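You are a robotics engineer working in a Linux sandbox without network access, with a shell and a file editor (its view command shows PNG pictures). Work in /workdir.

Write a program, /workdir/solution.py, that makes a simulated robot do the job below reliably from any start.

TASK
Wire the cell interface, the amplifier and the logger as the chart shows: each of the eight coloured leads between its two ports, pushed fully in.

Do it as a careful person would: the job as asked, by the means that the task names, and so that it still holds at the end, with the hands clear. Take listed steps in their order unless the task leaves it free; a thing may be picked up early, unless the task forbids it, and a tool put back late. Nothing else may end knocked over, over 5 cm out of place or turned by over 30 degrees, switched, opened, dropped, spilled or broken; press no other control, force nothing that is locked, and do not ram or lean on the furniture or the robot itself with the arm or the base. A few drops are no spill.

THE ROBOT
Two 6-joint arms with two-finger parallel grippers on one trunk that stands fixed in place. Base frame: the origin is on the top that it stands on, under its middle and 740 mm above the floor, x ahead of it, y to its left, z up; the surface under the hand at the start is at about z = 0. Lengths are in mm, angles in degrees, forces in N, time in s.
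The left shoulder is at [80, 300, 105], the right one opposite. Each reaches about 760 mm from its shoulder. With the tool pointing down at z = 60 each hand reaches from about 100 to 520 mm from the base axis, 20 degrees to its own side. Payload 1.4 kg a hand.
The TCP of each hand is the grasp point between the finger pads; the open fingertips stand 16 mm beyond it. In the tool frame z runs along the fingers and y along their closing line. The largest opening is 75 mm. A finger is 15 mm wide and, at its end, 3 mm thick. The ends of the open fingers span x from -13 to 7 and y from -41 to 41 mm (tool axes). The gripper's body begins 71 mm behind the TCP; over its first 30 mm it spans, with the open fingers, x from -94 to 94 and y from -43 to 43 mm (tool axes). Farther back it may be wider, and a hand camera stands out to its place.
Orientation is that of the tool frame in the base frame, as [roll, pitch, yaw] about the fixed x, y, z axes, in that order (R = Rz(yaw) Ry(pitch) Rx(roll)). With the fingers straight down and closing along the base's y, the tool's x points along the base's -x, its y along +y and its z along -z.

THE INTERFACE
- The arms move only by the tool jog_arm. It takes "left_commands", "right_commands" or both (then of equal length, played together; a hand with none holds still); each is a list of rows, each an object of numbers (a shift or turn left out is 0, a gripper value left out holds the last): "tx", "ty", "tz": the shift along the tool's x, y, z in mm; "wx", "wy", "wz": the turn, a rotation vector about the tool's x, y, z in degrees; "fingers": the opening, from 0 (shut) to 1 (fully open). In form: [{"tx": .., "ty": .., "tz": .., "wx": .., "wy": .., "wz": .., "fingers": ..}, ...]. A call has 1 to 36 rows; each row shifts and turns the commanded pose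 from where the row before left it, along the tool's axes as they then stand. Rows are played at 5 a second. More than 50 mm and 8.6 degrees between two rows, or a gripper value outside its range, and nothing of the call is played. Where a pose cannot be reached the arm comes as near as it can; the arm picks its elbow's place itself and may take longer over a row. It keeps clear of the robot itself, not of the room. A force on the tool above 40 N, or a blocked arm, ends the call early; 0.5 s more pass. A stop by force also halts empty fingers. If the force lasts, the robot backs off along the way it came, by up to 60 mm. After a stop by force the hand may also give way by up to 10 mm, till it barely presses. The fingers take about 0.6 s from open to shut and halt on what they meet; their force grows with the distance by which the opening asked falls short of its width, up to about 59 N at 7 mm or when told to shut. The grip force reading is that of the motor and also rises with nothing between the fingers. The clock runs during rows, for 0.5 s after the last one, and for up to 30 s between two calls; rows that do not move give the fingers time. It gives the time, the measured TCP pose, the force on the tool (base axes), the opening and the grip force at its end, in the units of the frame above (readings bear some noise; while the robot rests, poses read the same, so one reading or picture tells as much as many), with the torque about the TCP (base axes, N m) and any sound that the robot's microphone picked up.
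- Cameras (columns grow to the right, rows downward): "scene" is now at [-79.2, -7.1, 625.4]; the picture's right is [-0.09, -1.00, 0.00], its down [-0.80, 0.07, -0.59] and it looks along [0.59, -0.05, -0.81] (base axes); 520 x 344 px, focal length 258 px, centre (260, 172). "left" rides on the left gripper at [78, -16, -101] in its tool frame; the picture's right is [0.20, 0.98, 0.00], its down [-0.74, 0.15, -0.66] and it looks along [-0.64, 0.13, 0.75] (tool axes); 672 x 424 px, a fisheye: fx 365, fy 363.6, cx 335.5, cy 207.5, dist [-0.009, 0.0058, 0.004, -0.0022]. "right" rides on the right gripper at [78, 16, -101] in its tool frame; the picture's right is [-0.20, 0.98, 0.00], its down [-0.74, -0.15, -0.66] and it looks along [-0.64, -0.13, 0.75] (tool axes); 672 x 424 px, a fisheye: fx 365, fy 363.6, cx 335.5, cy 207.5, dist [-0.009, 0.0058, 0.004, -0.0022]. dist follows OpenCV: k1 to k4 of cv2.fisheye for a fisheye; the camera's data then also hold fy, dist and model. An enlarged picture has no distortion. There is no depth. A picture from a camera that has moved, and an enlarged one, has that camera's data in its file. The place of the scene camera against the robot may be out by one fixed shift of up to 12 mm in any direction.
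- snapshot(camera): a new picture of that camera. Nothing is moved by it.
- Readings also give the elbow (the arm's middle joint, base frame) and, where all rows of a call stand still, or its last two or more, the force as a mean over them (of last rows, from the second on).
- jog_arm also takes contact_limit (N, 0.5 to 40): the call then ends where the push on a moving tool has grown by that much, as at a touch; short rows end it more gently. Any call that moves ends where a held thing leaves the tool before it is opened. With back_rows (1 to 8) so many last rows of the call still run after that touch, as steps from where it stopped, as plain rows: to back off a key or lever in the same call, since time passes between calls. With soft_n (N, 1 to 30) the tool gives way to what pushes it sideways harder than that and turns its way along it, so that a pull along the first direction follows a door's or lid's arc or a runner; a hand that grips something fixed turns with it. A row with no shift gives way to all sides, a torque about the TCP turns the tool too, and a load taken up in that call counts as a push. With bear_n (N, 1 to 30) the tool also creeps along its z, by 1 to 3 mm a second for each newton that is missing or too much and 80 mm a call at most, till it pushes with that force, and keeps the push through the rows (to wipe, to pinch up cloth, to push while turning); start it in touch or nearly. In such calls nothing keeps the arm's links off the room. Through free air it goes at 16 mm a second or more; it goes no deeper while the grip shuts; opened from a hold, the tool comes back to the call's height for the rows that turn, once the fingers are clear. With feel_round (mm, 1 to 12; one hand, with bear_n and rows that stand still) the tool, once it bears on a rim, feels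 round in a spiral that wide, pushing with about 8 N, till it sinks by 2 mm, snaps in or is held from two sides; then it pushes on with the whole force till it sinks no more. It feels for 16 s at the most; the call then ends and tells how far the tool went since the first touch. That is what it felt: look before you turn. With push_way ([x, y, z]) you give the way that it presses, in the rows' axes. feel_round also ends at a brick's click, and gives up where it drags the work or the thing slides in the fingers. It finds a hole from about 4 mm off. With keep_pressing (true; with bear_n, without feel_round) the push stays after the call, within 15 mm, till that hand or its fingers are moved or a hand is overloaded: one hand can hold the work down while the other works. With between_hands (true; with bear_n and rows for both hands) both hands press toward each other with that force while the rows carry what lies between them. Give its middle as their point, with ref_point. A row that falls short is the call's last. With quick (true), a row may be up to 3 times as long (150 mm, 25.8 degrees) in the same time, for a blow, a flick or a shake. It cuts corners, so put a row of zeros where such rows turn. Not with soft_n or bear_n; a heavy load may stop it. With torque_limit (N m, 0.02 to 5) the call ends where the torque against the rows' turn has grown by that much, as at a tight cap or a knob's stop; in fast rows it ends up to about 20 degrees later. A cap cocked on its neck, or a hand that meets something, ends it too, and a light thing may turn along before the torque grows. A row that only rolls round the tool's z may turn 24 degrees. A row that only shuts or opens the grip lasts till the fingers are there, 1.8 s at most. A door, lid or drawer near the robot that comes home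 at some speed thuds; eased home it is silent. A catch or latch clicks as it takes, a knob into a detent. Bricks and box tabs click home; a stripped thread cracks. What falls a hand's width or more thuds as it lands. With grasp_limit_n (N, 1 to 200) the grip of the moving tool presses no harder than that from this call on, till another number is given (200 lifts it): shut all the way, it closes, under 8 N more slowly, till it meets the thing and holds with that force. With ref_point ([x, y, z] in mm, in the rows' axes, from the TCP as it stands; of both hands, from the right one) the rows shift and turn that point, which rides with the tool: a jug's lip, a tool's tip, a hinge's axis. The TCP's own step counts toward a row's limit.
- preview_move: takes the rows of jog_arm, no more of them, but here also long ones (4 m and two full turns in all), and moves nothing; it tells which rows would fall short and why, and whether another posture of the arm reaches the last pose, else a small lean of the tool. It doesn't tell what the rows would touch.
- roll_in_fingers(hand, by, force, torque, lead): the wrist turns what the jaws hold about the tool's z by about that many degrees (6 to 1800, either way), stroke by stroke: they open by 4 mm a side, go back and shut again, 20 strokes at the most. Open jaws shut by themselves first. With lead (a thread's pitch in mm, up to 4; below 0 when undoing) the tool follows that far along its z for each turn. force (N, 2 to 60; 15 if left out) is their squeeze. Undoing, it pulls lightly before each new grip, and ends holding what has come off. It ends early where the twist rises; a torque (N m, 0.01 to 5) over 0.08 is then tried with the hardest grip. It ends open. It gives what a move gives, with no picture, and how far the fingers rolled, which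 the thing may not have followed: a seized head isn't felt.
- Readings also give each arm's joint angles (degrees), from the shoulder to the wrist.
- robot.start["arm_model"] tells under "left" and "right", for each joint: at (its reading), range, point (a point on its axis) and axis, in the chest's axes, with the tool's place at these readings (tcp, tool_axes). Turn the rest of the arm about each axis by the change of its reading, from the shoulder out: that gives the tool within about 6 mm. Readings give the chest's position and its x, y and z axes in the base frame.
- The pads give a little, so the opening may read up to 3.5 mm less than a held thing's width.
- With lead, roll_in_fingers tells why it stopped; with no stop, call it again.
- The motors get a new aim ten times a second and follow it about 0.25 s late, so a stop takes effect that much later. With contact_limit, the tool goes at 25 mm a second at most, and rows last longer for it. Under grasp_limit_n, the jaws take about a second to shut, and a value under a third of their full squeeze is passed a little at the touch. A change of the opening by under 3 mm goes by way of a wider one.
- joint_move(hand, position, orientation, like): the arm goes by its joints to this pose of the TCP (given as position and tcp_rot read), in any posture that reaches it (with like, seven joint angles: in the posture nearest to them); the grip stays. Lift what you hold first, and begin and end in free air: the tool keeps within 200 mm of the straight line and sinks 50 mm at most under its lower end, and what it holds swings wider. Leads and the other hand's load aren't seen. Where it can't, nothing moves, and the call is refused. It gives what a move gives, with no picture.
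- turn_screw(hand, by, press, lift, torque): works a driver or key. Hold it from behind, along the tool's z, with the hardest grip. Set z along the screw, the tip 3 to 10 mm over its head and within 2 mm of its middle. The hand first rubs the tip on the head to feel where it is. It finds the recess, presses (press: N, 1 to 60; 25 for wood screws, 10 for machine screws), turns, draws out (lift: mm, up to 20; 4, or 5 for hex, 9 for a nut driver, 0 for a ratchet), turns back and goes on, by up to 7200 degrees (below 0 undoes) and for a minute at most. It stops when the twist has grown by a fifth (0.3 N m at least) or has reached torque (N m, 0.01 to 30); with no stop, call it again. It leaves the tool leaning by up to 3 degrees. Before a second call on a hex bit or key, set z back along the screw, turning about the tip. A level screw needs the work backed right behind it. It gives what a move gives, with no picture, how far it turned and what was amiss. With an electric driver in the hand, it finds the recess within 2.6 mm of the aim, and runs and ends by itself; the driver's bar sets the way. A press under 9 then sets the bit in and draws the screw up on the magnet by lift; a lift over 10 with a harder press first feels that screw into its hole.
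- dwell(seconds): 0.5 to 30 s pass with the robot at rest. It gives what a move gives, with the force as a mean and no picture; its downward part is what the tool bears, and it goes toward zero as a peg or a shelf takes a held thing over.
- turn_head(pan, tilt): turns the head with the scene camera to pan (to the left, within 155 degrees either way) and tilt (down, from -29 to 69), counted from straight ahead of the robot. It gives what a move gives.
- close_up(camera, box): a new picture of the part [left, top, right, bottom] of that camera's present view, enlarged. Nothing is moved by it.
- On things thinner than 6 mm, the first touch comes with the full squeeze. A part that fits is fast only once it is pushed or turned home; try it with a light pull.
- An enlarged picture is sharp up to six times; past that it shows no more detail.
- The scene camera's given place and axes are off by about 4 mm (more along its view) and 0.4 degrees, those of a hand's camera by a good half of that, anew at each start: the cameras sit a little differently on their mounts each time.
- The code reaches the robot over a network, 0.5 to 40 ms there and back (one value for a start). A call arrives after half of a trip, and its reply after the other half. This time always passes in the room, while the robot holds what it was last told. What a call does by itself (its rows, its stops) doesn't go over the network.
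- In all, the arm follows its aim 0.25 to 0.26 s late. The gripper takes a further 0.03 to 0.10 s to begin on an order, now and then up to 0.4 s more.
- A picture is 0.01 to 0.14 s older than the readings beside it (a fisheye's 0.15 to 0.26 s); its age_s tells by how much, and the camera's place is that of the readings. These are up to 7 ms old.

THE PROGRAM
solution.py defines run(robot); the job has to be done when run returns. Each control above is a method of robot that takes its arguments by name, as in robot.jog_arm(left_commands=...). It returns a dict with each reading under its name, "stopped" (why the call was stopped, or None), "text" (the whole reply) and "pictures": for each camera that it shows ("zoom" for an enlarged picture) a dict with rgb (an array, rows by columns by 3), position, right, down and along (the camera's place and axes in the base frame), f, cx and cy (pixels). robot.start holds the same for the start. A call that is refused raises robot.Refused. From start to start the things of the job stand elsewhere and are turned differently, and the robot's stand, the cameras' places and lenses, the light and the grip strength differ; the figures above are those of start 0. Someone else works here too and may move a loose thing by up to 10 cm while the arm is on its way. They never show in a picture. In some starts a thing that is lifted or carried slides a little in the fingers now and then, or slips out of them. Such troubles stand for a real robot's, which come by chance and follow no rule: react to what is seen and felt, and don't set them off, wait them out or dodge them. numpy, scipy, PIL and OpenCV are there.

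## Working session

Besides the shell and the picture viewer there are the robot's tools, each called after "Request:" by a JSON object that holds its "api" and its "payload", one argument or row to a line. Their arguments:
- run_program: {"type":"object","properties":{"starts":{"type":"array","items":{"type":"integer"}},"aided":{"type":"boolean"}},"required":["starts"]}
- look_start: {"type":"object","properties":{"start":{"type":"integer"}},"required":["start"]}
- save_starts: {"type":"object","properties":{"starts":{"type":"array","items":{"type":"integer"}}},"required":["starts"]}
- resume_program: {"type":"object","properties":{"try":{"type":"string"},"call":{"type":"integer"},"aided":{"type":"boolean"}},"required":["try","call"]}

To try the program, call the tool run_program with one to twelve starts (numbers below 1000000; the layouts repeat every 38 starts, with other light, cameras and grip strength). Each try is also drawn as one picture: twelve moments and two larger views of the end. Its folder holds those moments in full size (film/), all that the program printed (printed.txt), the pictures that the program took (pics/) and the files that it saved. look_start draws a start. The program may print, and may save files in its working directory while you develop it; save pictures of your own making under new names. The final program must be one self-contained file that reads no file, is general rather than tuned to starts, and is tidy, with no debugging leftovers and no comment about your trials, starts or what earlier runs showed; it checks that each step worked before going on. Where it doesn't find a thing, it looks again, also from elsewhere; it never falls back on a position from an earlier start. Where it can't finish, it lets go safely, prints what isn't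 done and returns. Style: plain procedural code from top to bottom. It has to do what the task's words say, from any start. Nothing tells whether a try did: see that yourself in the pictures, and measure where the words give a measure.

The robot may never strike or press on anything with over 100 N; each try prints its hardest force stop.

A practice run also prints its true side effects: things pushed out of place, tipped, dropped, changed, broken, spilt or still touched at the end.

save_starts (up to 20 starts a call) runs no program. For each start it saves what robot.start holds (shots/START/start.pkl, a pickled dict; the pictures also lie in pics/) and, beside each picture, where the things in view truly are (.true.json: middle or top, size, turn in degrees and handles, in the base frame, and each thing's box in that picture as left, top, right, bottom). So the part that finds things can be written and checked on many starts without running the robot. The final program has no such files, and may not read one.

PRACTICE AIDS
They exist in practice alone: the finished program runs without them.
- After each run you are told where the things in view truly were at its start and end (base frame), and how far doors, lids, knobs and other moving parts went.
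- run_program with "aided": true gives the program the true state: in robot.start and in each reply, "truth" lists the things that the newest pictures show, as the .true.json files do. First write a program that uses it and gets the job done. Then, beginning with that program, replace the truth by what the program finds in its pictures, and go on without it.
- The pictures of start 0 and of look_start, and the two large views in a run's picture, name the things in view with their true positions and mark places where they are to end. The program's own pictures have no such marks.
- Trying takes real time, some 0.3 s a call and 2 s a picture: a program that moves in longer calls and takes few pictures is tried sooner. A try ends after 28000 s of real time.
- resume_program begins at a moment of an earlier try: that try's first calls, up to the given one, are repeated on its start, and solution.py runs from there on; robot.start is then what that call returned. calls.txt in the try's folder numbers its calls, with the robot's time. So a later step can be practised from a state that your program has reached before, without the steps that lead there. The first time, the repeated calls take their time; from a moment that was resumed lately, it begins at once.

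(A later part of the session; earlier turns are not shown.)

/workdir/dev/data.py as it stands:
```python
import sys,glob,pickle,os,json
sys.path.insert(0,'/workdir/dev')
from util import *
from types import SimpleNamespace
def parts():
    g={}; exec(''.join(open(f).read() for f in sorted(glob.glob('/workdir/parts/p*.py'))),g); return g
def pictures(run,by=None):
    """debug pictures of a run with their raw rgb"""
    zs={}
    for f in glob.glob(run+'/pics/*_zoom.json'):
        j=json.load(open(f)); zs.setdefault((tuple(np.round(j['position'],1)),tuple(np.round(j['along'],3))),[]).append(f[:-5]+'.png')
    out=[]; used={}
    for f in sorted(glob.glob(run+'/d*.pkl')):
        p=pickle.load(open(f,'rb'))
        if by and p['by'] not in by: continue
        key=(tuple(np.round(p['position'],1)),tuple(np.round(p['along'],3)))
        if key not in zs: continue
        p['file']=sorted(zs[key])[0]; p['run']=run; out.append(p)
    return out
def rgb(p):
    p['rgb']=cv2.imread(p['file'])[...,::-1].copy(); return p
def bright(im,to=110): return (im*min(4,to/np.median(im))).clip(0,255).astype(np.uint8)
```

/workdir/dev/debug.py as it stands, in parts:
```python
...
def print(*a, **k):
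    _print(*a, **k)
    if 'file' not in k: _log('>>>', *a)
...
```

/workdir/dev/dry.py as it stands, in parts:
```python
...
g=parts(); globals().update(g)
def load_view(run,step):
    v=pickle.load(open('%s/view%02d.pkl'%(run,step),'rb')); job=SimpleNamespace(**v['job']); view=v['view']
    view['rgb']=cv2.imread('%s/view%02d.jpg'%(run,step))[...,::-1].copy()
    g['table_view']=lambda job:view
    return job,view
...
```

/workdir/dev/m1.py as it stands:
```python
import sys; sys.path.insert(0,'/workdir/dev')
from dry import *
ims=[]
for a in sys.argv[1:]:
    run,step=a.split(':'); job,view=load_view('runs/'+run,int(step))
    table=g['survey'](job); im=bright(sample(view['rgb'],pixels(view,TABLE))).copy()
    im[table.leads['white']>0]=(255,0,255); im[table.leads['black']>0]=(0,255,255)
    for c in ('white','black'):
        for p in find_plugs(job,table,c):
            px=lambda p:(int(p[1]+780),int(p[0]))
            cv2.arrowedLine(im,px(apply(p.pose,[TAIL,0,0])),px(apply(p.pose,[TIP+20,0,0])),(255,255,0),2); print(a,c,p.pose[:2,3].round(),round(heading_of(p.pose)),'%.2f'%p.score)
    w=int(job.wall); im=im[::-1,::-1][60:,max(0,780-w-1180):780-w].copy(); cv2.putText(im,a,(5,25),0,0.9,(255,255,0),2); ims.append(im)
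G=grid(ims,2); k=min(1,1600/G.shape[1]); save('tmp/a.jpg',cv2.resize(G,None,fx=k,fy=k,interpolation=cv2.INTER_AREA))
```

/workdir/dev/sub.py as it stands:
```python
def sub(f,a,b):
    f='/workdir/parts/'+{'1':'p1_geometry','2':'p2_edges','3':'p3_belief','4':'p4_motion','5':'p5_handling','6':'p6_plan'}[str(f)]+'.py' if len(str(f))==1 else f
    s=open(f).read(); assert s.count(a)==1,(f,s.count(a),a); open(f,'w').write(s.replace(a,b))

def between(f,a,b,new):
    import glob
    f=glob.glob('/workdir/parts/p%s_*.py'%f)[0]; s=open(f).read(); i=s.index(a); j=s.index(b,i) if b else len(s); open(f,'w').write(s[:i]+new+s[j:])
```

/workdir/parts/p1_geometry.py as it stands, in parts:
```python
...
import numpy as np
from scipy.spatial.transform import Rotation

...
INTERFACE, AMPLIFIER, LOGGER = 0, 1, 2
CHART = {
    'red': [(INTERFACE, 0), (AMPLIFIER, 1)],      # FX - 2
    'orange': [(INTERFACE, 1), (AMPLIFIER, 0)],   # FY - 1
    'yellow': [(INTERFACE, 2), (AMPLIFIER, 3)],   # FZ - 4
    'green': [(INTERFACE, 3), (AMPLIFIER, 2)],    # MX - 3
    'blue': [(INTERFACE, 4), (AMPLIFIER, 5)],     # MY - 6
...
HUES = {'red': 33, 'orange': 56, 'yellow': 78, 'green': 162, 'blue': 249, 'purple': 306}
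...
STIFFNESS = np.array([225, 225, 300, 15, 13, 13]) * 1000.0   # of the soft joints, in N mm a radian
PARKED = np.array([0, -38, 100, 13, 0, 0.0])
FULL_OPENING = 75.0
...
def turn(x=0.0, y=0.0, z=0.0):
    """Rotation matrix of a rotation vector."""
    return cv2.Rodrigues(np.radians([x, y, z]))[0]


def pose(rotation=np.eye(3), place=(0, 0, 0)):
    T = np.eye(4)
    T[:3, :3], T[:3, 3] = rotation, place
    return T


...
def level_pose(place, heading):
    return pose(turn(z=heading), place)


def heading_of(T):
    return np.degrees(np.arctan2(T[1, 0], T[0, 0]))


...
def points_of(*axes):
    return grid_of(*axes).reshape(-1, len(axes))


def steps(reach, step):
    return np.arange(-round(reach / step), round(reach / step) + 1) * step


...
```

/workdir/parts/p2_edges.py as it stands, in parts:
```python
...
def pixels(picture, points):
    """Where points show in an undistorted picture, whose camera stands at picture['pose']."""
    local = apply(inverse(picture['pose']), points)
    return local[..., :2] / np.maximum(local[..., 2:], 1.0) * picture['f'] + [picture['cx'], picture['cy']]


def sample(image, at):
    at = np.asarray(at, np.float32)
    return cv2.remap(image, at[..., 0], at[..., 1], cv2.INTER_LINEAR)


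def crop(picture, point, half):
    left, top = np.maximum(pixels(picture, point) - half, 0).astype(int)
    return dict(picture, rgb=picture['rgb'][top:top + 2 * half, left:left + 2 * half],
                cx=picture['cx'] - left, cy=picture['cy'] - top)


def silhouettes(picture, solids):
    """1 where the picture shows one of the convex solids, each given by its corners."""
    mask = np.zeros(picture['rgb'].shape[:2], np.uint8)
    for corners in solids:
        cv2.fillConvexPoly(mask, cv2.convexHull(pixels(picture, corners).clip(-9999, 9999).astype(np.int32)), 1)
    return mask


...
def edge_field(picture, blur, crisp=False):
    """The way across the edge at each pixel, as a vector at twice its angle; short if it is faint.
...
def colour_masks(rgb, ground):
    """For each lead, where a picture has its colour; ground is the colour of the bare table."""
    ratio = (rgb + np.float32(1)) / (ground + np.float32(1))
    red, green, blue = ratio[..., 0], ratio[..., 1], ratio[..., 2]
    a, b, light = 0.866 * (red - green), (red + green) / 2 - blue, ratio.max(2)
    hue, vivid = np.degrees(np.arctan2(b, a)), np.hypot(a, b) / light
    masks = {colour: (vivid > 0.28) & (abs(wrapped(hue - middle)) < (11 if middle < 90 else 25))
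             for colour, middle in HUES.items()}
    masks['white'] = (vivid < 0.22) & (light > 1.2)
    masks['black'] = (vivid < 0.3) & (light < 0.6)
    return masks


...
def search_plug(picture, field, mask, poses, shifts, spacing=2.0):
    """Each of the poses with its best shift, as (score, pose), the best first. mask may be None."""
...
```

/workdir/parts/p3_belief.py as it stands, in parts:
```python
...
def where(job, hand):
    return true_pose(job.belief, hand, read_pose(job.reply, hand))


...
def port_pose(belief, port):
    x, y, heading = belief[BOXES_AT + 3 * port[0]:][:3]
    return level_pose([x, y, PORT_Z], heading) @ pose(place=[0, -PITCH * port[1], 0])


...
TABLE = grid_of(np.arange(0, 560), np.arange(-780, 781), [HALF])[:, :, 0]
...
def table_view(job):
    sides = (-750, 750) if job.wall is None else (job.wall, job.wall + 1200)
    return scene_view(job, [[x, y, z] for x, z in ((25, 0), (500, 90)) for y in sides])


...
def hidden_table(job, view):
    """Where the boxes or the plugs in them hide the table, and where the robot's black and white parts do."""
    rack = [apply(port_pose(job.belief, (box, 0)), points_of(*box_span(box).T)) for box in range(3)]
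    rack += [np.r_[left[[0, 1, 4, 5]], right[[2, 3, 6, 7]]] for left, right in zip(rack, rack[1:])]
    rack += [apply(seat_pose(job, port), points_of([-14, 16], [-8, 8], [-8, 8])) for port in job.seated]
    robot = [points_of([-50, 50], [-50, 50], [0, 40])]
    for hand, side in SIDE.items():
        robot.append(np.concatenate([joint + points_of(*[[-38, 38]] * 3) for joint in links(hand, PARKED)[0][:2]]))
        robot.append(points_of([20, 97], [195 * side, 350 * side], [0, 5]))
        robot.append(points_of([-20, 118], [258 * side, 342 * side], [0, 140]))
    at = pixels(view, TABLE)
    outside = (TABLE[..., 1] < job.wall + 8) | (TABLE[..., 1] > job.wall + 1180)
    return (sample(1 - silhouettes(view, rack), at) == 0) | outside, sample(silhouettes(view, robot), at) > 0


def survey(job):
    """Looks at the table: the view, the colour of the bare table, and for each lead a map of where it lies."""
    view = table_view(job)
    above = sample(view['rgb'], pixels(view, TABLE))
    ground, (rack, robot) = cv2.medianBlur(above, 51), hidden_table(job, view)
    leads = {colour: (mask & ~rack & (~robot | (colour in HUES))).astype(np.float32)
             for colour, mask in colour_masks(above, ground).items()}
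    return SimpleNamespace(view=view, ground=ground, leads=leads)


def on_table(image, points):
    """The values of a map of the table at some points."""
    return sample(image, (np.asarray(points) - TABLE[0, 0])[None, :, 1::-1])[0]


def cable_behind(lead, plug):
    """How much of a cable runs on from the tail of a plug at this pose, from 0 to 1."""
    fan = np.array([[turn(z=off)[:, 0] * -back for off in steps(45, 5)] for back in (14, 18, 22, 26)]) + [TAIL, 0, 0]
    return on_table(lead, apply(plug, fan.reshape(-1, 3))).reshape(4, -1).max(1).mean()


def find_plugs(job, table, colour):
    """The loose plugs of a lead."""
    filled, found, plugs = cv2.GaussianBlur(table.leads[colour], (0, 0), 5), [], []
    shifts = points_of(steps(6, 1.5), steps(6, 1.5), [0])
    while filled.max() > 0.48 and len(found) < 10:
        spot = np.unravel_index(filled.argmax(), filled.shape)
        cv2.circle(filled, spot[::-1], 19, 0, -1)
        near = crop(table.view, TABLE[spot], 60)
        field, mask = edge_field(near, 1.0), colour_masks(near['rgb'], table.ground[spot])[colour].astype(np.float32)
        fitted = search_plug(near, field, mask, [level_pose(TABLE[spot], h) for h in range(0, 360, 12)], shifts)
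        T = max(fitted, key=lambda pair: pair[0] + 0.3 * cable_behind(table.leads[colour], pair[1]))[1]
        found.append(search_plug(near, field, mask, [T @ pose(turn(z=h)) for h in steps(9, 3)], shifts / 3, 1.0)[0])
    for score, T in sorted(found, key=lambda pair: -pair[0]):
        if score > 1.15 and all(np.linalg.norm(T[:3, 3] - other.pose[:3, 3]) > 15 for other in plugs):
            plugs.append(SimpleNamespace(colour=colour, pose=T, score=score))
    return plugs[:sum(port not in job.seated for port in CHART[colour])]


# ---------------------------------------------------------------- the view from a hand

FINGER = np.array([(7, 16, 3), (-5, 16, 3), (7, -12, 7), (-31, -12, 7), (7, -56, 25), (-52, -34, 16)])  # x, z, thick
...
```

View /workdir/tmp/a.jpg

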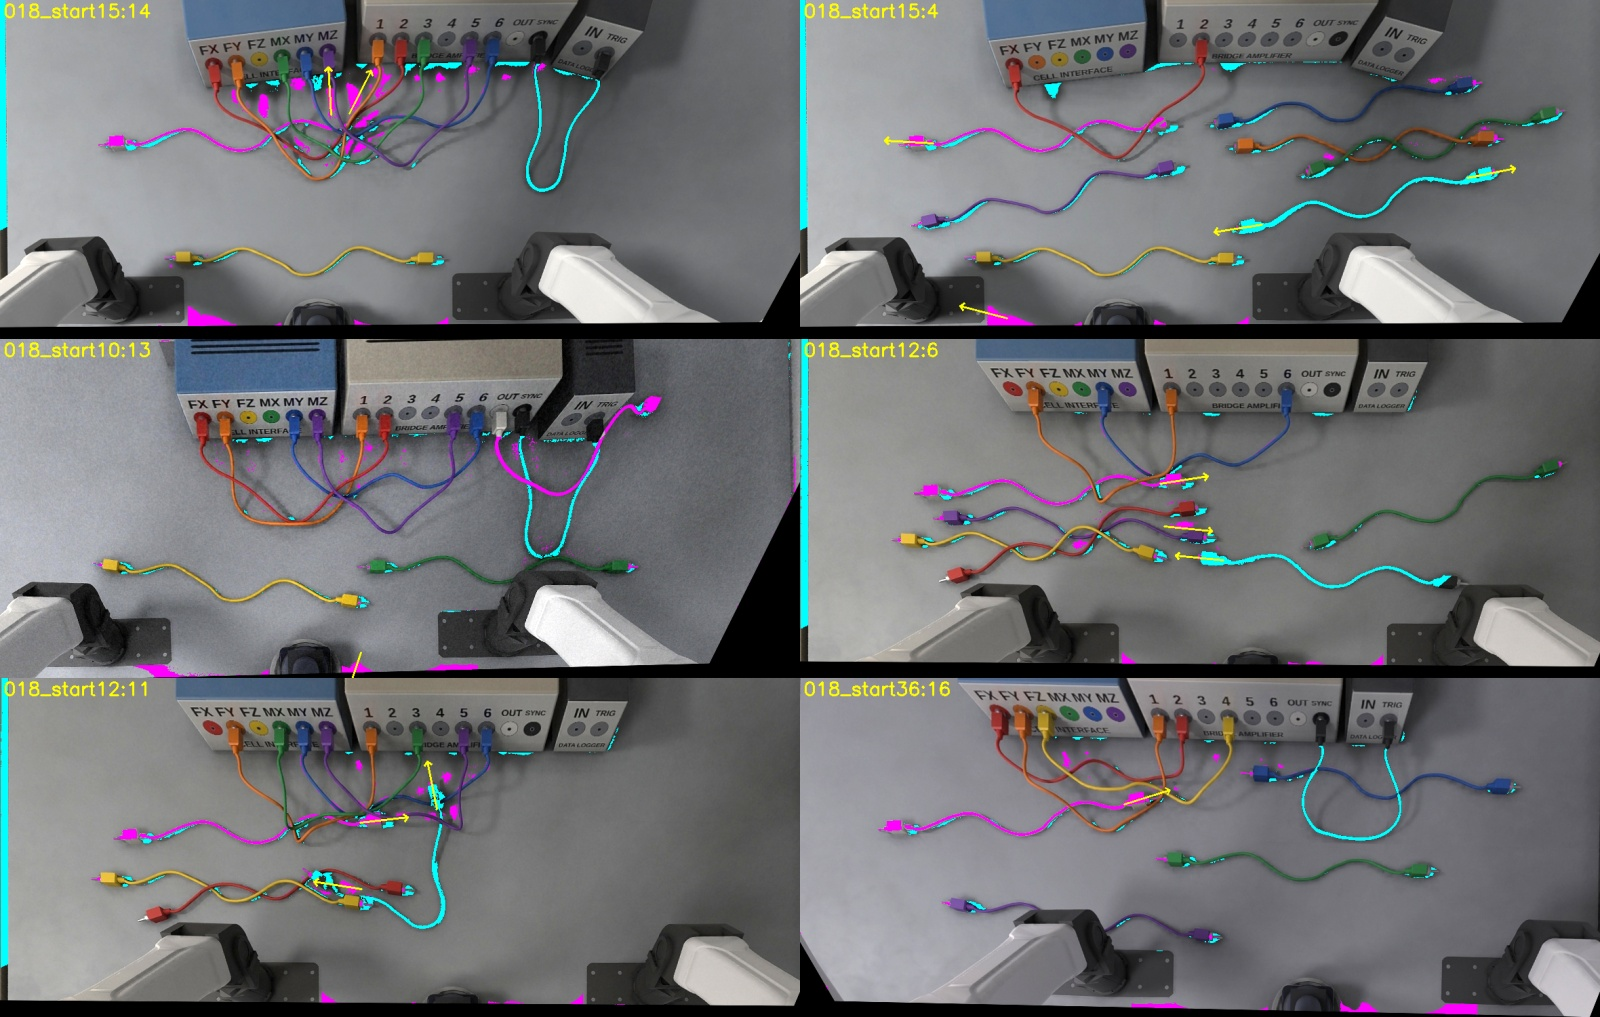

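```bash
cd /workdir; cat > tmp/edit.py <<'E'
import sys; sys.path.insert(0,'/workdir/dev')
from sub import *
sub(1,"from scipy.spatial.transform","from scipy.ndimage import percentile_filter\nfrom scipy.spatial.transform")
sub(3,"""    outside = (TABLE[..., 1] < job.wall + 8) | (TABLE[..., 1] > job.wall + 1180)
    return (sample(1 - silhouettes(view, rack), at) == 0) | outside,""","""    outside = (abs(TABLE[..., 1] - job.wall - 588) > 578) | (TABLE[..., 0] > port_pose(job.belief, (AMPLIFIER, 0))[0, 3] + 90)
    return (sample(1 - silhouettes(view, rack), at) == 0) | outside,""")
between(3,"def survey(","def on_table(",'''def survey(job):
    """Looks at the table: the view, the colour of the bare table, and for each lead a map of where it lies."""
    view = table_view(job)
    above, (rack, robot) = sample(view['rgb'], pixels(view, TABLE)), hidden_table(job, view)
    bare = np.where((rack | robot)[..., None], np.median(above[~rack & ~robot], 0), cv2.blur(above, (3, 3)))
    ground = cv2.resize(percentile_filter(bare[::5, ::5], 68, (13, 13, 1)).astype(np.float32), above.shape[1::-1])
    leads = {colour: (mask & ~rack & (~robot | (colour in HUES))).astype(np.float32)
             for colour, mask in colour_masks(above, ground).items()}
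    return SimpleNamespace(view=view, ground=ground, leads=leads)


''')
between(3,"def find_plugs(","# ---------------------------------------------------------------- the view from a hand",'''def find_plugs(job, table, colour):
    """The loose plugs of a lead."""
    lead, found, plugs = table.leads[colour], [], []
    filled, shifts = cv2.GaussianBlur(lead, (0, 0), 5), points_of(steps(6, 1.5), steps(6, 1.5), [0])
    while filled.max() > 0.44 and len(found) < 10:
        spot = np.unravel_index(filled.argmax(), filled.shape)
        cv2.circle(filled, spot[::-1], 19, 0, -1)
        near = crop(table.view, TABLE[spot], 60)
        field, mask = edge_field(near, 1.0), colour_masks(near['rgb'], table.ground[spot])[colour].astype(np.float32)
        fitted = search_plug(near, field, mask, [level_pose(TABLE[spot], h) for h in range(0, 360, 12)], shifts)
        T = max(fitted, key=lambda pair: pair[0] + 0.3 * cable_behind(lead, pair[1]))[1]
        score, T = search_plug(near, field, mask, [T @ pose(turn(z=h)) for h in steps(9, 3)], shifts / 3, 1.0)[0]
        found.append((score + 0.3 * cable_behind(lead, T), T))
    for score, T in sorted(found, key=lambda pair: -pair[0]):
        if score > 1.0 and all(np.linalg.norm(T[:3, 3] - other.pose[:3, 3]) > 15 for other in plugs):
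            plugs.append(SimpleNamespace(colour=colour, pose=T, score=score))
    return plugs#[:sum(port not in job.seated for port in CHART[colour])]


''')
sub(2,"(light > 1.2)","(light > 1.17)")
sub(2,"(light < 0.6)","(light < 0.55)")
E
python tmp/edit.py; cat > dev/m2.py <<'E'
import sys; sys.path.insert(0,'/workdir/dev')
from dry import *
for f in sorted(glob.glob('runs/018_*/view*.pkl'))+sorted(glob.glob('runs/017_*/view*.pkl')):
    run,step=f[:-11],int(f[-6:-4])
    if step<2 or step%int(sys.argv[1]): continue
    job,view=load_view(run,step); table=g['survey'](job); out=''
    for c in ('white','black'):
        out+=' %s%d:'%(c[0],sum(p not in job.seated for p in CHART[c]))+' '.join('(%.0f,%.0f,%.0f|%.2f)'%(*p.pose[:2,3],heading_of(p.pose),p.score) for p in find_plugs(job,table,c))
    print(run[5:8],run[14:],step,out)
E
python dev/m2.py 3; python dev/m1.py 018_start15:14 018_start15:4 018_start10:13 018_start12:6 018_start12:11 018_start36:16 >/dev/null
```

```text
018 10 3  w2:(252,-92,-84|2.02) (241,262,87|1.77) (10,254,99|1.23) b2:(223,-544,-87|2.13) (212,-188,93|2.06) (212,-204,84|1.48) (192,-366,-108|1.26) (22,-56,-141|1.23) (350,64,-99|1.15)
018 10 6  w2:(251,-92,-87|1.92) (241,263,84|1.80) (10,250,90|1.17) b2:(224,-544,-87|2.13) (213,-190,87|2.05) (214,-204,-87|1.57) (194,-360,-114|1.34) (351,63,-96|1.25) (20,-56,-132|1.22) (358,-298,-96|1.11)
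018 10 9  w2:(250,-92,-87|1.89) (240,264,87|1.83) (10,248,-87|1.17) b1:(292,-562,-57|1.98) (346,100,105|1.65) (284,-548,120|1.62) (351,64,-87|1.41) (354,-134,93|1.40) (357,-284,96|1.31) (20,-55,-108|1.18)
018 10 12  w2:(252,-92,-81|1.83) (240,264,87|1.81) (6,252,123|1.11) b0:(346,99,108|1.68) (178,-342,117|1.61) (185,-366,129|1.51) (358,-270,93|1.49) (350,64,-93|1.48) (346,-360,-105|1.42) (352,-392,87|1.41) (358,-296,-96|1.35) (358,-133,84|1.34) (22,-56,-147|1.19)
018 10 15  w1:(396,-507,138|1.38) (6,254,123|1.09) b0:(346,99,108|1.64) (354,-299,108|1.61) (192,-374,156|1.58) (180,-338,-147|1.54) (354,-328,-93|1.53) (348,64,-99|1.47) (353,-270,78|1.46) (346,-391,-99|1.43) (354,-130,105|1.36) (24,-55,-144|1.18)
018 10 18  w1:(402,-506,-78|1.41) b0:(180,-359,120|1.61) (358,-301,81|1.58) (346,97,102|1.57) (356,-329,-93|1.53) (354,-270,96|1.47) (346,-393,-105|1.47) (348,66,-87|1.45) (354,-134,96|1.43) (352,-165,105|1.41) (352,0,90|1.41)
018 10 21  w1:(401,-510,-63|1.24) b0:(349,98,93|1.66) (182,-364,129|1.62) (358,-303,87|1.56) (350,2,69|1.54) (356,-328,-93|1.53) (346,64,-84|1.52) (354,-269,78|1.51) (348,-394,-93|1.51) (353,-161,108|1.43) (354,-134,84|1.40)
018 12 3  w2:(290,116,-81|1.84) (274,470,84|1.65) (87,642,117|1.09) b2:(176,64,84|2.14) (436,-254,156|1.82) (420,-244,159|1.79) (140,-282,-93|1.65) (470,-276,-36|1.55) (387,-104,-99|1.28)
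018 12 6  w2:(290,116,-84|1.82) (274,470,84|1.66) (92,640,102|1.08) b2:(176,64,84|2.13) (434,-253,168|1.81) (416,-243,159|1.73) (140,-280,-90|1.64) (460,-270,-54|1.57) (476,-276,-30|1.57) (388,-105,-96|1.36) (384,62,108|1.35)
018 12 9  w2:(290,116,-84|1.74) (274,470,84|1.67) (90,641,114|1.07) b2:(328,28,12|2.02) (226,206,60|1.89) (428,-250,162|1.86) (386,190,99|1.55) (474,-277,-33|1.52) (383,-2,105|1.44) (314,20,-144|1.42) (380,61,-120|1.36)
018 12 12  w2:(266,472,87|1.65) (86,644,129|1.07) b2:(320,-92,24|1.93) (436,-254,156|1.80) (386,-67,90|1.73) (451,-262,-33|1.61) (381,-2,-114|1.61) (472,-278,-33|1.58) (382,156,-114|1.54) (380,62,-120|1.51) (276,82,-138|1.35)
018 12 15  w1:(344,-314,-39|2.18) (93,640,102|1.08) b2:(429,-250,165|1.83) (320,-90,33|1.66) (380,-66,87|1.66) (451,-261,-33|1.59) (389,-100,81|1.59) (382,158,-111|1.58) (474,-277,-30|1.57) (379,-4,-120|1.54) (382,64,-114|1.47)
018 12 18  w0:(92,644,126|1.08) b2:(322,-99,12|1.91) (380,-6,-93|1.77) (380,-68,90|1.71) (382,156,-102|1.64) (387,-100,78|1.62) (380,64,84|1.58) (380,22,-111|1.57) (466,-272,-45|1.50) (387,285,90|1.43)
018 15 3  w2:(315,-60,-84|1.92) (290,295,87|1.68) (166,444,84|1.09) b2:(242,-535,-78|2.01) (165,-190,99|2.01) (378,-388,-111|1.66) (183,-243,-51|1.64) (235,-519,126|1.59) (369,98,117|1.42) (217,-108,-66|1.38) (110,196,96|1.33)
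018 15 6  w2:(290,295,87|1.66) (316,-60,-84|1.23) (170,443,84|1.09) b2:(166,-190,99|2.06) (242,-535,-78|2.02) (380,-32,144|1.77) (402,-290,87|1.75) (399,-164,108|1.70) (235,-519,123|1.61) (403,-307,-93|1.60) (165,-207,-93|1.54) (380,-379,-111|1.49) (369,99,117|1.42)
018 15 9  w2:(289,295,87|1.67) (176,444,81|1.09) b1:(185,-518,-87|2.10) (400,-138,90|1.78) (380,-32,144|1.78) (372,64,-87|1.77) (367,100,126|1.73) (383,-360,-135|1.68) (398,-164,-111|1.66) (394,-301,126|1.48)
018 15 12  w2:(290,295,87|1.66) (24,190,-81|1.15) (170,444,84|1.09) b0:(366,100,84|1.75) (395,-163,105|1.75) (404,-289,90|1.72) (372,64,-108|1.72) (378,-2,108|1.71) (399,-198,-111|1.71) (381,-33,147|1.68) (384,-358,-138|1.67) (400,-140,84|1.63) (383,-380,-99|1.44)
018 15 15  w2:(289,295,87|1.66) (315,-60,-84|1.11) (176,444,81|1.09) b0:(367,99,84|1.76) (402,-269,72|1.75) (381,-35,132|1.74) (394,-163,105|1.73) (398,-202,-78|1.72) (372,64,-108|1.70) (384,2,63|1.69) (396,-139,78|1.63) (386,-64,-75|1.60) (395,-300,126|1.50)
018 36 3  w2:(308,242,-81|1.83) (280,598,87|1.61) (20,188,-84|1.50) (20,209,-93|1.36) (142,498,-138|1.34) b2:(268,77,84|2.13) (225,-275,-96|2.11) (428,-155,165|1.81) (263,57,87|1.48) (466,-166,165|1.46) (507,-191,-36|1.45) (498,-170,-3|1.34) (20,-58,-162|1.25)
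018 36 6  w2:(309,242,-81|1.82) (280,598,87|1.63) (20,196,-81|1.49) b2:(226,-274,-96|2.13) (269,78,84|2.12) (426,-154,165|1.80) (466,-166,165|1.47) (264,57,87|1.46) (504,-190,-39|1.45) (500,-170,-24|1.28) (18,-60,-141|1.23)
018 36 9  w2:(314,244,-75|1.80) (280,598,87|1.63) (22,194,-69|1.48) (22,214,-90|1.31) b1:(422,-152,165|1.79) (241,-182,-54|1.79) (412,372,90|1.52) (217,-68,12|1.48) (490,-192,-21|1.47) (398,-74,90|1.47) (465,-164,-15|1.42) (484,-168,6|1.30) (16,-58,-165|1.25)
018 36 12  w2:(314,245,-75|1.80) (280,600,87|1.61) (22,196,-72|1.49) (20,212,-87|1.32) b0:(418,-149,165|1.89) (446,-158,165|1.60) (466,-163,165|1.45) (398,-76,93|1.45) (412,373,90|1.39) (491,-190,-21|1.38) (494,-168,6|1.31) (18,-56,-159|1.27)
018 36 15  w2:(319,246,-75|1.79) (280,600,87|1.63) (20,192,-78|1.48) (144,515,-72|1.13) b0:(418,-148,165|1.86) (441,-156,165|1.62) (504,-189,-30|1.49) (465,-163,165|1.45) (398,-78,96|1.41) (408,368,90|1.38) (404,340,108|1.28) (484,-167,9|1.28) (16,-56,-90|1.19)
018 6 3  w2:(284,-50,-84|1.94) (282,307,84|1.75) (118,250,-30|1.31) b2:(273,-137,84|2.10) (246,-488,-99|2.03) (406,-7,90|1.78) (420,-391,144|1.75) (400,-244,93|1.59) (272,-152,-93|1.52) (402,-259,-81|1.45) (268,-189,-84|1.43) (246,-280,-138|1.42)
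017 0 3  w2:(282,56,-87|1.91) (286,414,81|1.74) b1:(248,-354,-66|2.10) (398,47,102|1.67) (232,-268,93|1.35)
017 0 6  w2:(276,71,-72|1.91) (284,414,75|1.79) b0:(398,46,99|1.51) (233,-226,-144|1.27)
017 0 9  w2:(276,72,-72|1.93) (282,414,75|1.79) b0:(395,49,99|1.58) (396,-26,93|1.56) (384,64,117|1.30) (402,-57,-81|1.19) (398,-199,99|1.07)
017 10 3  w2:(249,-94,-87|2.00) (240,262,87|1.71) (11,233,93|1.36) b2:(220,-544,-87|2.11) (211,-190,87|2.07) (340,304,27|1.47) (342,-370,93|1.43) (190,-364,-108|1.34) (349,98,96|1.32) (18,-56,-96|1.29)
017 10 6  w2:(240,263,87|1.82) (252,-93,-93|1.80) (10,251,96|1.16) b2:(224,-544,-90|2.14) (213,-190,90|2.10) (350,96,-96|1.46) (358,-303,-90|1.44) (345,-373,96|1.43) (194,-366,-105|1.30) (16,-55,-99|1.23) (359,-284,72|1.17)
017 10 9  w2:(240,262,87|1.80) (251,-92,-87|1.78) (10,251,93|1.21) b0:(176,-336,120|1.63) (347,-400,-96|1.50) (345,-364,96|1.42) (360,-271,69|1.39) (350,95,-96|1.38) (360,-298,72|1.32) (20,-54,-141|1.25)
017 12 3  w2:(288,114,-84|1.85) (274,470,87|1.63) (86,642,117|1.07) b1:(428,-251,156|1.85) (474,-279,-36|1.49) (219,-154,153|1.47) (128,-261,-132|1.37) (204,-154,24|1.36)
017 12 6  w1:(238,217,90|1.86) (187,418,-63|1.38) (176,455,78|1.33) (86,640,117|1.08) b1:(428,-251,156|1.86) (448,-262,-24|1.61) (466,-276,-39|1.55) (222,-155,153|1.45) (126,-264,-129|1.39) (386,22,-66|1.38) (205,-154,24|1.29) (238,56,-75|1.28)
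017 12 9  w0:(258,-136,-132|1.37) (82,640,102|1.07) b1:(431,-253,156|1.84) (414,-244,156|1.79) (218,-152,150|1.65) (449,-262,-24|1.61) (382,26,-108|1.61) (469,-278,-27|1.56) (382,-68,-111|1.54) (127,-262,-132|1.36) (386,122,93|1.29)
017 15 3  w2:(316,-60,-84|1.94) (291,296,87|1.71) (310,-44,-84|1.22) (172,444,81|1.09) b1:(162,-176,87|2.14) (377,-390,111|1.67) (172,-240,-57|1.58) (383,-367,69|1.46) (110,196,96|1.35) (190,-339,126|1.34) (248,-88,-72|1.19)
017 15 6  w2:(317,-62,-84|1.93) (291,292,87|1.68) (172,441,84|1.09) b0:(395,-356,81|1.65) (407,-69,-78|1.64) (366,61,123|1.60) (380,-390,-108|1.58) (400,-134,111|1.57) (238,-334,-48|1.55) (406,-302,93|1.39) (111,194,96|1.30) (248,-91,-72|1.23)
017 15 9  w2:(318,-62,-87|1.88) (292,293,87|1.69) (174,442,81|1.09) b0:(400,-134,117|1.73) (388,-35,117|1.67) (400,-294,87|1.66) (388,-362,-141|1.65) (406,-68,-72|1.63) (367,60,120|1.57) (384,-381,-99|1.48)
017 36 3  w2:(310,250,-78|1.79) (278,605,87|1.64) (24,188,-87|1.28) b2:(231,-266,-96|2.12) (272,85,84|2.12) (434,-146,165|1.84) (266,64,87|1.53) (470,-155,-12|1.42) (366,592,15|1.39) (502,-158,-9|1.35) (24,-52,-156|1.26)
017 36 6  w2:(310,250,-78|1.79) (278,606,87|1.63) (24,188,-84|1.37) b0:(422,-142,168|1.91) (438,-148,165|1.73) (512,-180,-15|1.59) (460,-154,165|1.58) (400,-70,-117|1.58) (502,-160,-3|1.35) (229,-71,-99|1.32) (21,-53,-87|1.22)
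017 36 9  w2:(310,248,-87|1.74) (278,605,87|1.61) (24,188,-81|1.48) b0:(420,-143,165|1.89) (399,-6,-105|1.75) (436,-148,165|1.74) (458,-154,168|1.59) (400,-76,-99|1.58) (510,-180,-39|1.49) (499,-160,0|1.34) (24,-52,-162|1.26) (412,378,90|1.22)
017 6 3  w2:(284,-50,-84|1.92) (282,306,84|1.72) (120,250,-27|1.31) b2:(246,-490,-96|2.01) (274,-139,75|1.93) (244,-473,102|1.69) (408,-8,90|1.68) (433,-404,-36|1.60) (266,-182,105|1.50) (266,-157,-105|1.48) (399,-87,-126|1.48) (271,-197,-84|1.43) (32,-50,-87|1.25)
017 6 6  w2:(285,-51,-84|1.96) (282,305,84|1.72) (108,256,171|1.28) b2:(352,-344,-111|2.02) (252,-66,153|1.90) (269,-72,-15|1.67) (274,62,-159|1.67) (288,-88,-9|1.65) (410,-9,90|1.63) (398,-98,-117|1.59) (372,111,108|1.26)
017 6 9  w2:(284,-50,-84|1.94) (282,305,84|1.73) (108,255,171|1.30) b2:(280,-284,-81|1.95) (253,-80,171|1.87) (272,62,177|1.73) (278,-82,21|1.62) (236,-88,177|1.61) (398,-86,108|1.58) (273,-264,102|1.48) (351,-77,123|1.40) (380,-132,9|1.19) (376,112,87|1.15)
```

View /workdir/tmp/a.jpg

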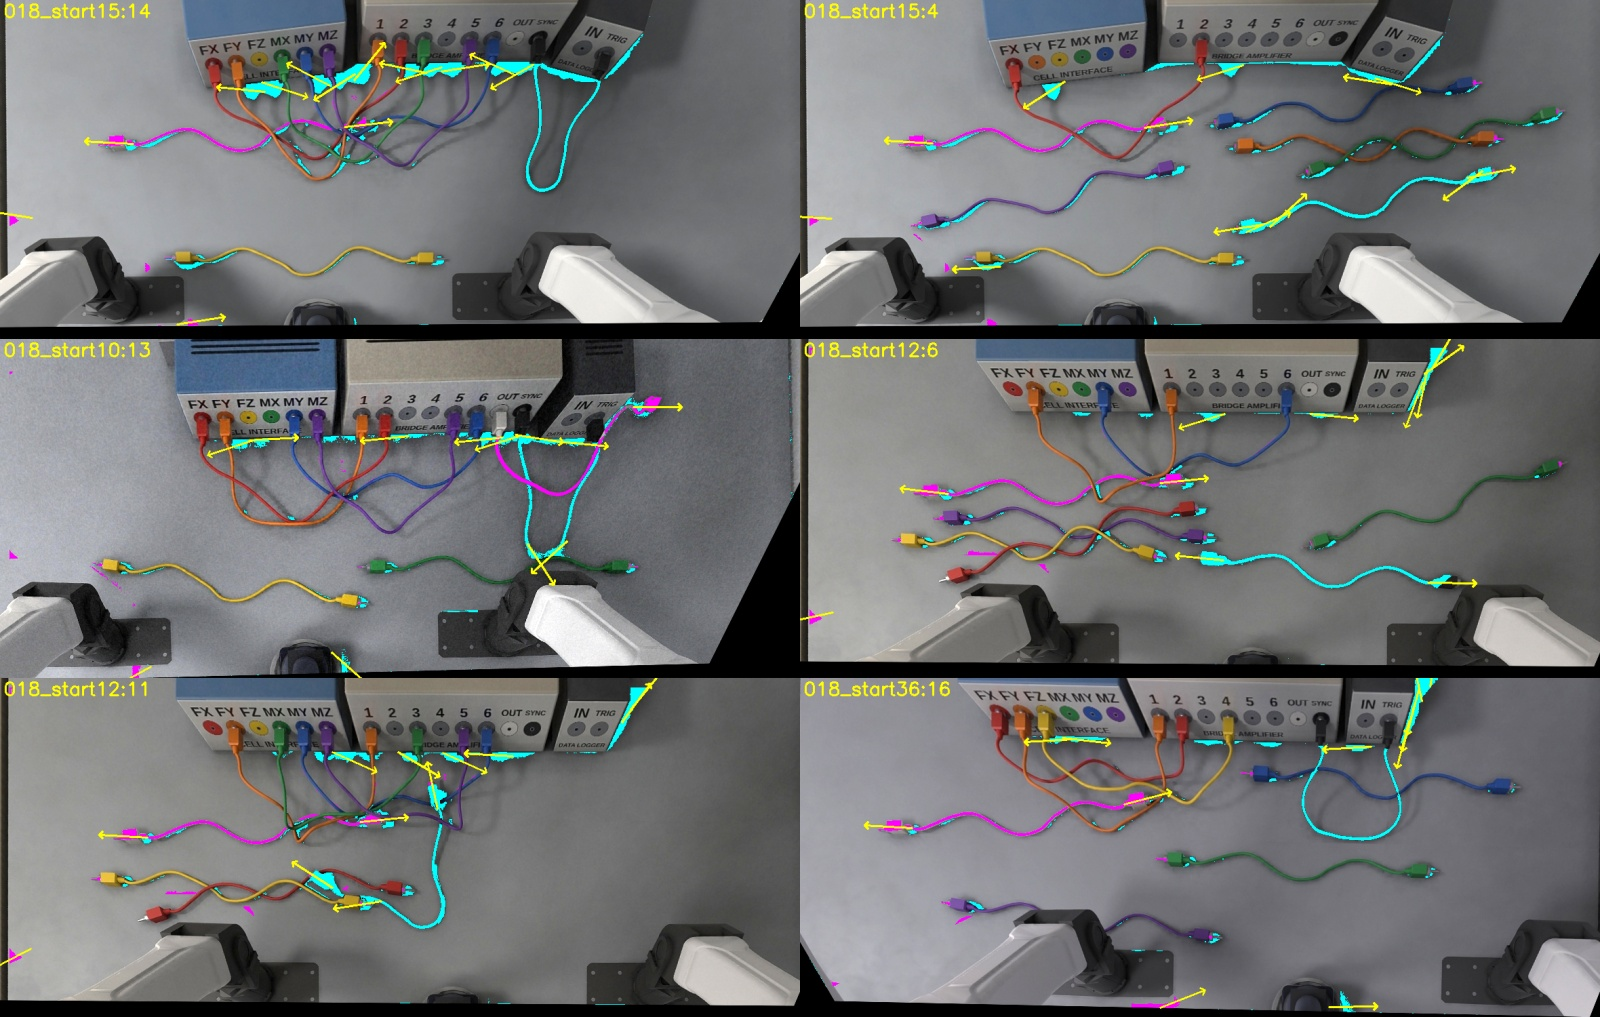

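```bash
cd /workdir; cat > tmp/edit.py <<'E'
import sys; sys.path.insert(0,'/workdir/dev')
from sub import *
sub(1,"PARKED = np.array([0, -38, 100, 13, 0, 0.0])","RAISED, PARKED = np.array([[0, -38, 100, 13, 0, 0.0], [0, -36, 92, -34, 0, 0]])")
sub(2,"(light < 0.55)","(light < 0.6)")
between(3,"def survey(","def on_table(",'''def survey(job):
    """Looks at the table: the view, and for each lead the colour of the bare table and a map of where it lies.

    The white lead is told from the table's lit parts, the black one from its shaded parts.
    """
    view = table_view(job)
    above, (rack, robot) = sample(view['rgb'], pixels(view, TABLE)), hidden_table(job, view)
    bare = np.where((rack | robot)[..., None], np.median(above[~rack & ~robot], 0), cv2.blur(above, (3, 3)))
    lit = cv2.resize(percentile_filter(bare[::5, ::5], 68, (13, 13, 1)).astype(np.float32), above.shape[1::-1])
    grounds = {**dict.fromkeys(CHART, lit), 'black': cv2.medianBlur(above, 51)}
    masks = {**colour_masks(above, lit), 'black': colour_masks(above, grounds['black'])['black']}
    masks['black'] &= cv2.dilate(np.uint8(rack), np.ones((13, 13))) == 0
    leads = {colour: np.float32(mask & ~rack & (~robot | (colour in HUES))) for colour, mask in masks.items()}
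    return SimpleNamespace(view=view, grounds=grounds, leads=leads)


''')
sub(3,"""        field, mask = edge_field(near, 1.0), colour_masks(near['rgb'], table.ground[spot])[colour].astype(np.float32)
""","""        field, mask = edge_field(near, 1.0), np.float32(colour_masks(near['rgb'], table.grounds[colour][spot])[colour])
""")
sub(3,"robot = [points_of([-50, 50], [-50, 50], [0, 40])]","robot = [points_of([-50, 50], [-50, 50], [0, 40]), points_of([-50, 32], [-800, 800], [0])]")
E
python tmp/edit.py; python dev/m2.py 3 | sed -e 's/w[0-9]:.*b\([0-9]\):/b\1:/' | grep -v b0 | cut -c1-130
```

```text
018 10 3  b2:(223,-544,-87|2.12) (212,-188,93|2.07) (212,-204,84|1.46)
018 10 6  b2:(224,-544,-90|2.14) (213,-188,90|2.06)
018 10 9  b1:(292,-562,-57|1.99)
018 12 3  b2:(176,64,84|2.14) (140,-283,-93|1.71) (162,-178,-57|1.40) (173,4,-84|1.39)
018 12 6  b2:(176,64,84|2.14) (140,-282,-93|1.71) (172,8,108|1.34)
018 12 9  b2:(328,27,15|1.95) (182,26,-171|1.61) (214,30,-171|1.55) (189,132,-117|1.51) (163,30,180|1.44) (218,192,42|1.25)
018 12 12  b2:(320,-92,27|1.95) (278,-109,-162|1.49) (248,-56,-132|1.39) (275,82,66|1.25)
018 12 15  b2:(320,-90,33|1.65) (276,-114,-156|1.54) (328,-104,15|1.43) (249,-52,45|1.35) (278,87,-141|1.22)
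018 12 18  b2:(322,-99,9|1.94) (248,-52,45|1.42) (284,-110,-153|1.38) (293,116,78|1.31) (162,126,-78|1.01)
018 15 3  b2:(242,-535,-78|2.01) (165,-190,99|2.01) (183,-243,-51|1.66) (235,-519,126|1.59) (166,-205,102|1.53) (222,-110,-51|1.32
018 15 6  b2:(166,-190,99|2.06) (242,-536,-78|2.01) (184,-243,-51|1.65) (234,-518,123|1.63) (165,-208,-93|1.53) (282,272,99|1.33) 
018 15 9  b1:(184,-518,-87|2.10) (387,-30,123|1.42) (282,272,99|1.34) (251,-332,168|1.30) (246,-88,-72|1.25)
018 36 3  b2:(268,77,84|2.13) (225,-275,-96|2.11) (263,56,87|1.47) (262,25,-84|1.39)
018 36 6  b2:(226,-274,-96|2.13) (269,78,84|2.12) (263,57,87|1.46) (262,26,-87|1.40)
018 36 9  b1:(242,-184,-51|1.79) (217,-68,12|1.45) (203,-74,-153|1.36) (168,151,-81|1.03)
018 6 3  b2:(273,-137,84|2.11) (246,-492,-99|1.81) (245,-466,87|1.60) (272,-152,-93|1.52) (269,-191,-81|1.45) (246,-281,-138|1.40)
017 0 3  b1:(248,-354,-66|2.10) (232,-266,96|1.36)
017 10 3  b2:(220,-544,-87|2.14) (211,-190,87|2.06) (211,-206,-90|1.51) (340,304,27|1.46) (227,-477,-102|1.27)
017 10 6  b2:(224,-544,-90|2.14) (213,-190,90|2.10)
017 12 3  b1:(219,-154,153|1.46) (204,-154,24|1.36)
017 12 6  b1:(220,-154,153|1.44) (128,-259,-135|1.36) (238,56,111|1.25)
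017 12 9  b1:(218,-152,153|1.61) (203,-154,27|1.40)
017 15 3  b1:(162,-176,87|2.14) (173,-240,-54|1.58) (162,-230,120|1.44) (248,-88,-72|1.24) (310,-80,-81|1.02) (370,-97,-75|1.00)
017 36 3  b2:(231,-266,-96|2.13) (272,85,84|2.12) (266,64,87|1.53) (264,33,-84|1.40) (366,592,12|1.39)
017 6 3  b2:(246,-490,-96|1.95) (274,-138,75|1.93) (244,-462,78|1.57) (266,-182,105|1.49) (266,-158,96|1.46) (272,-200,-84|1.41) (
017 6 6  b2:(352,-344,-111|2.02) (251,-64,153|1.87) (266,-76,-15|1.69) (285,-88,-12|1.66) (302,-89,-12|1.65) (318,-85,0|1.56) (272
017 6 9  b2:(280,-284,-81|1.95) (247,-78,174|1.94) (236,-88,177|1.61) (279,-80,24|1.60) (272,67,-171|1.52) (356,-82,-39|1.37) (294
```

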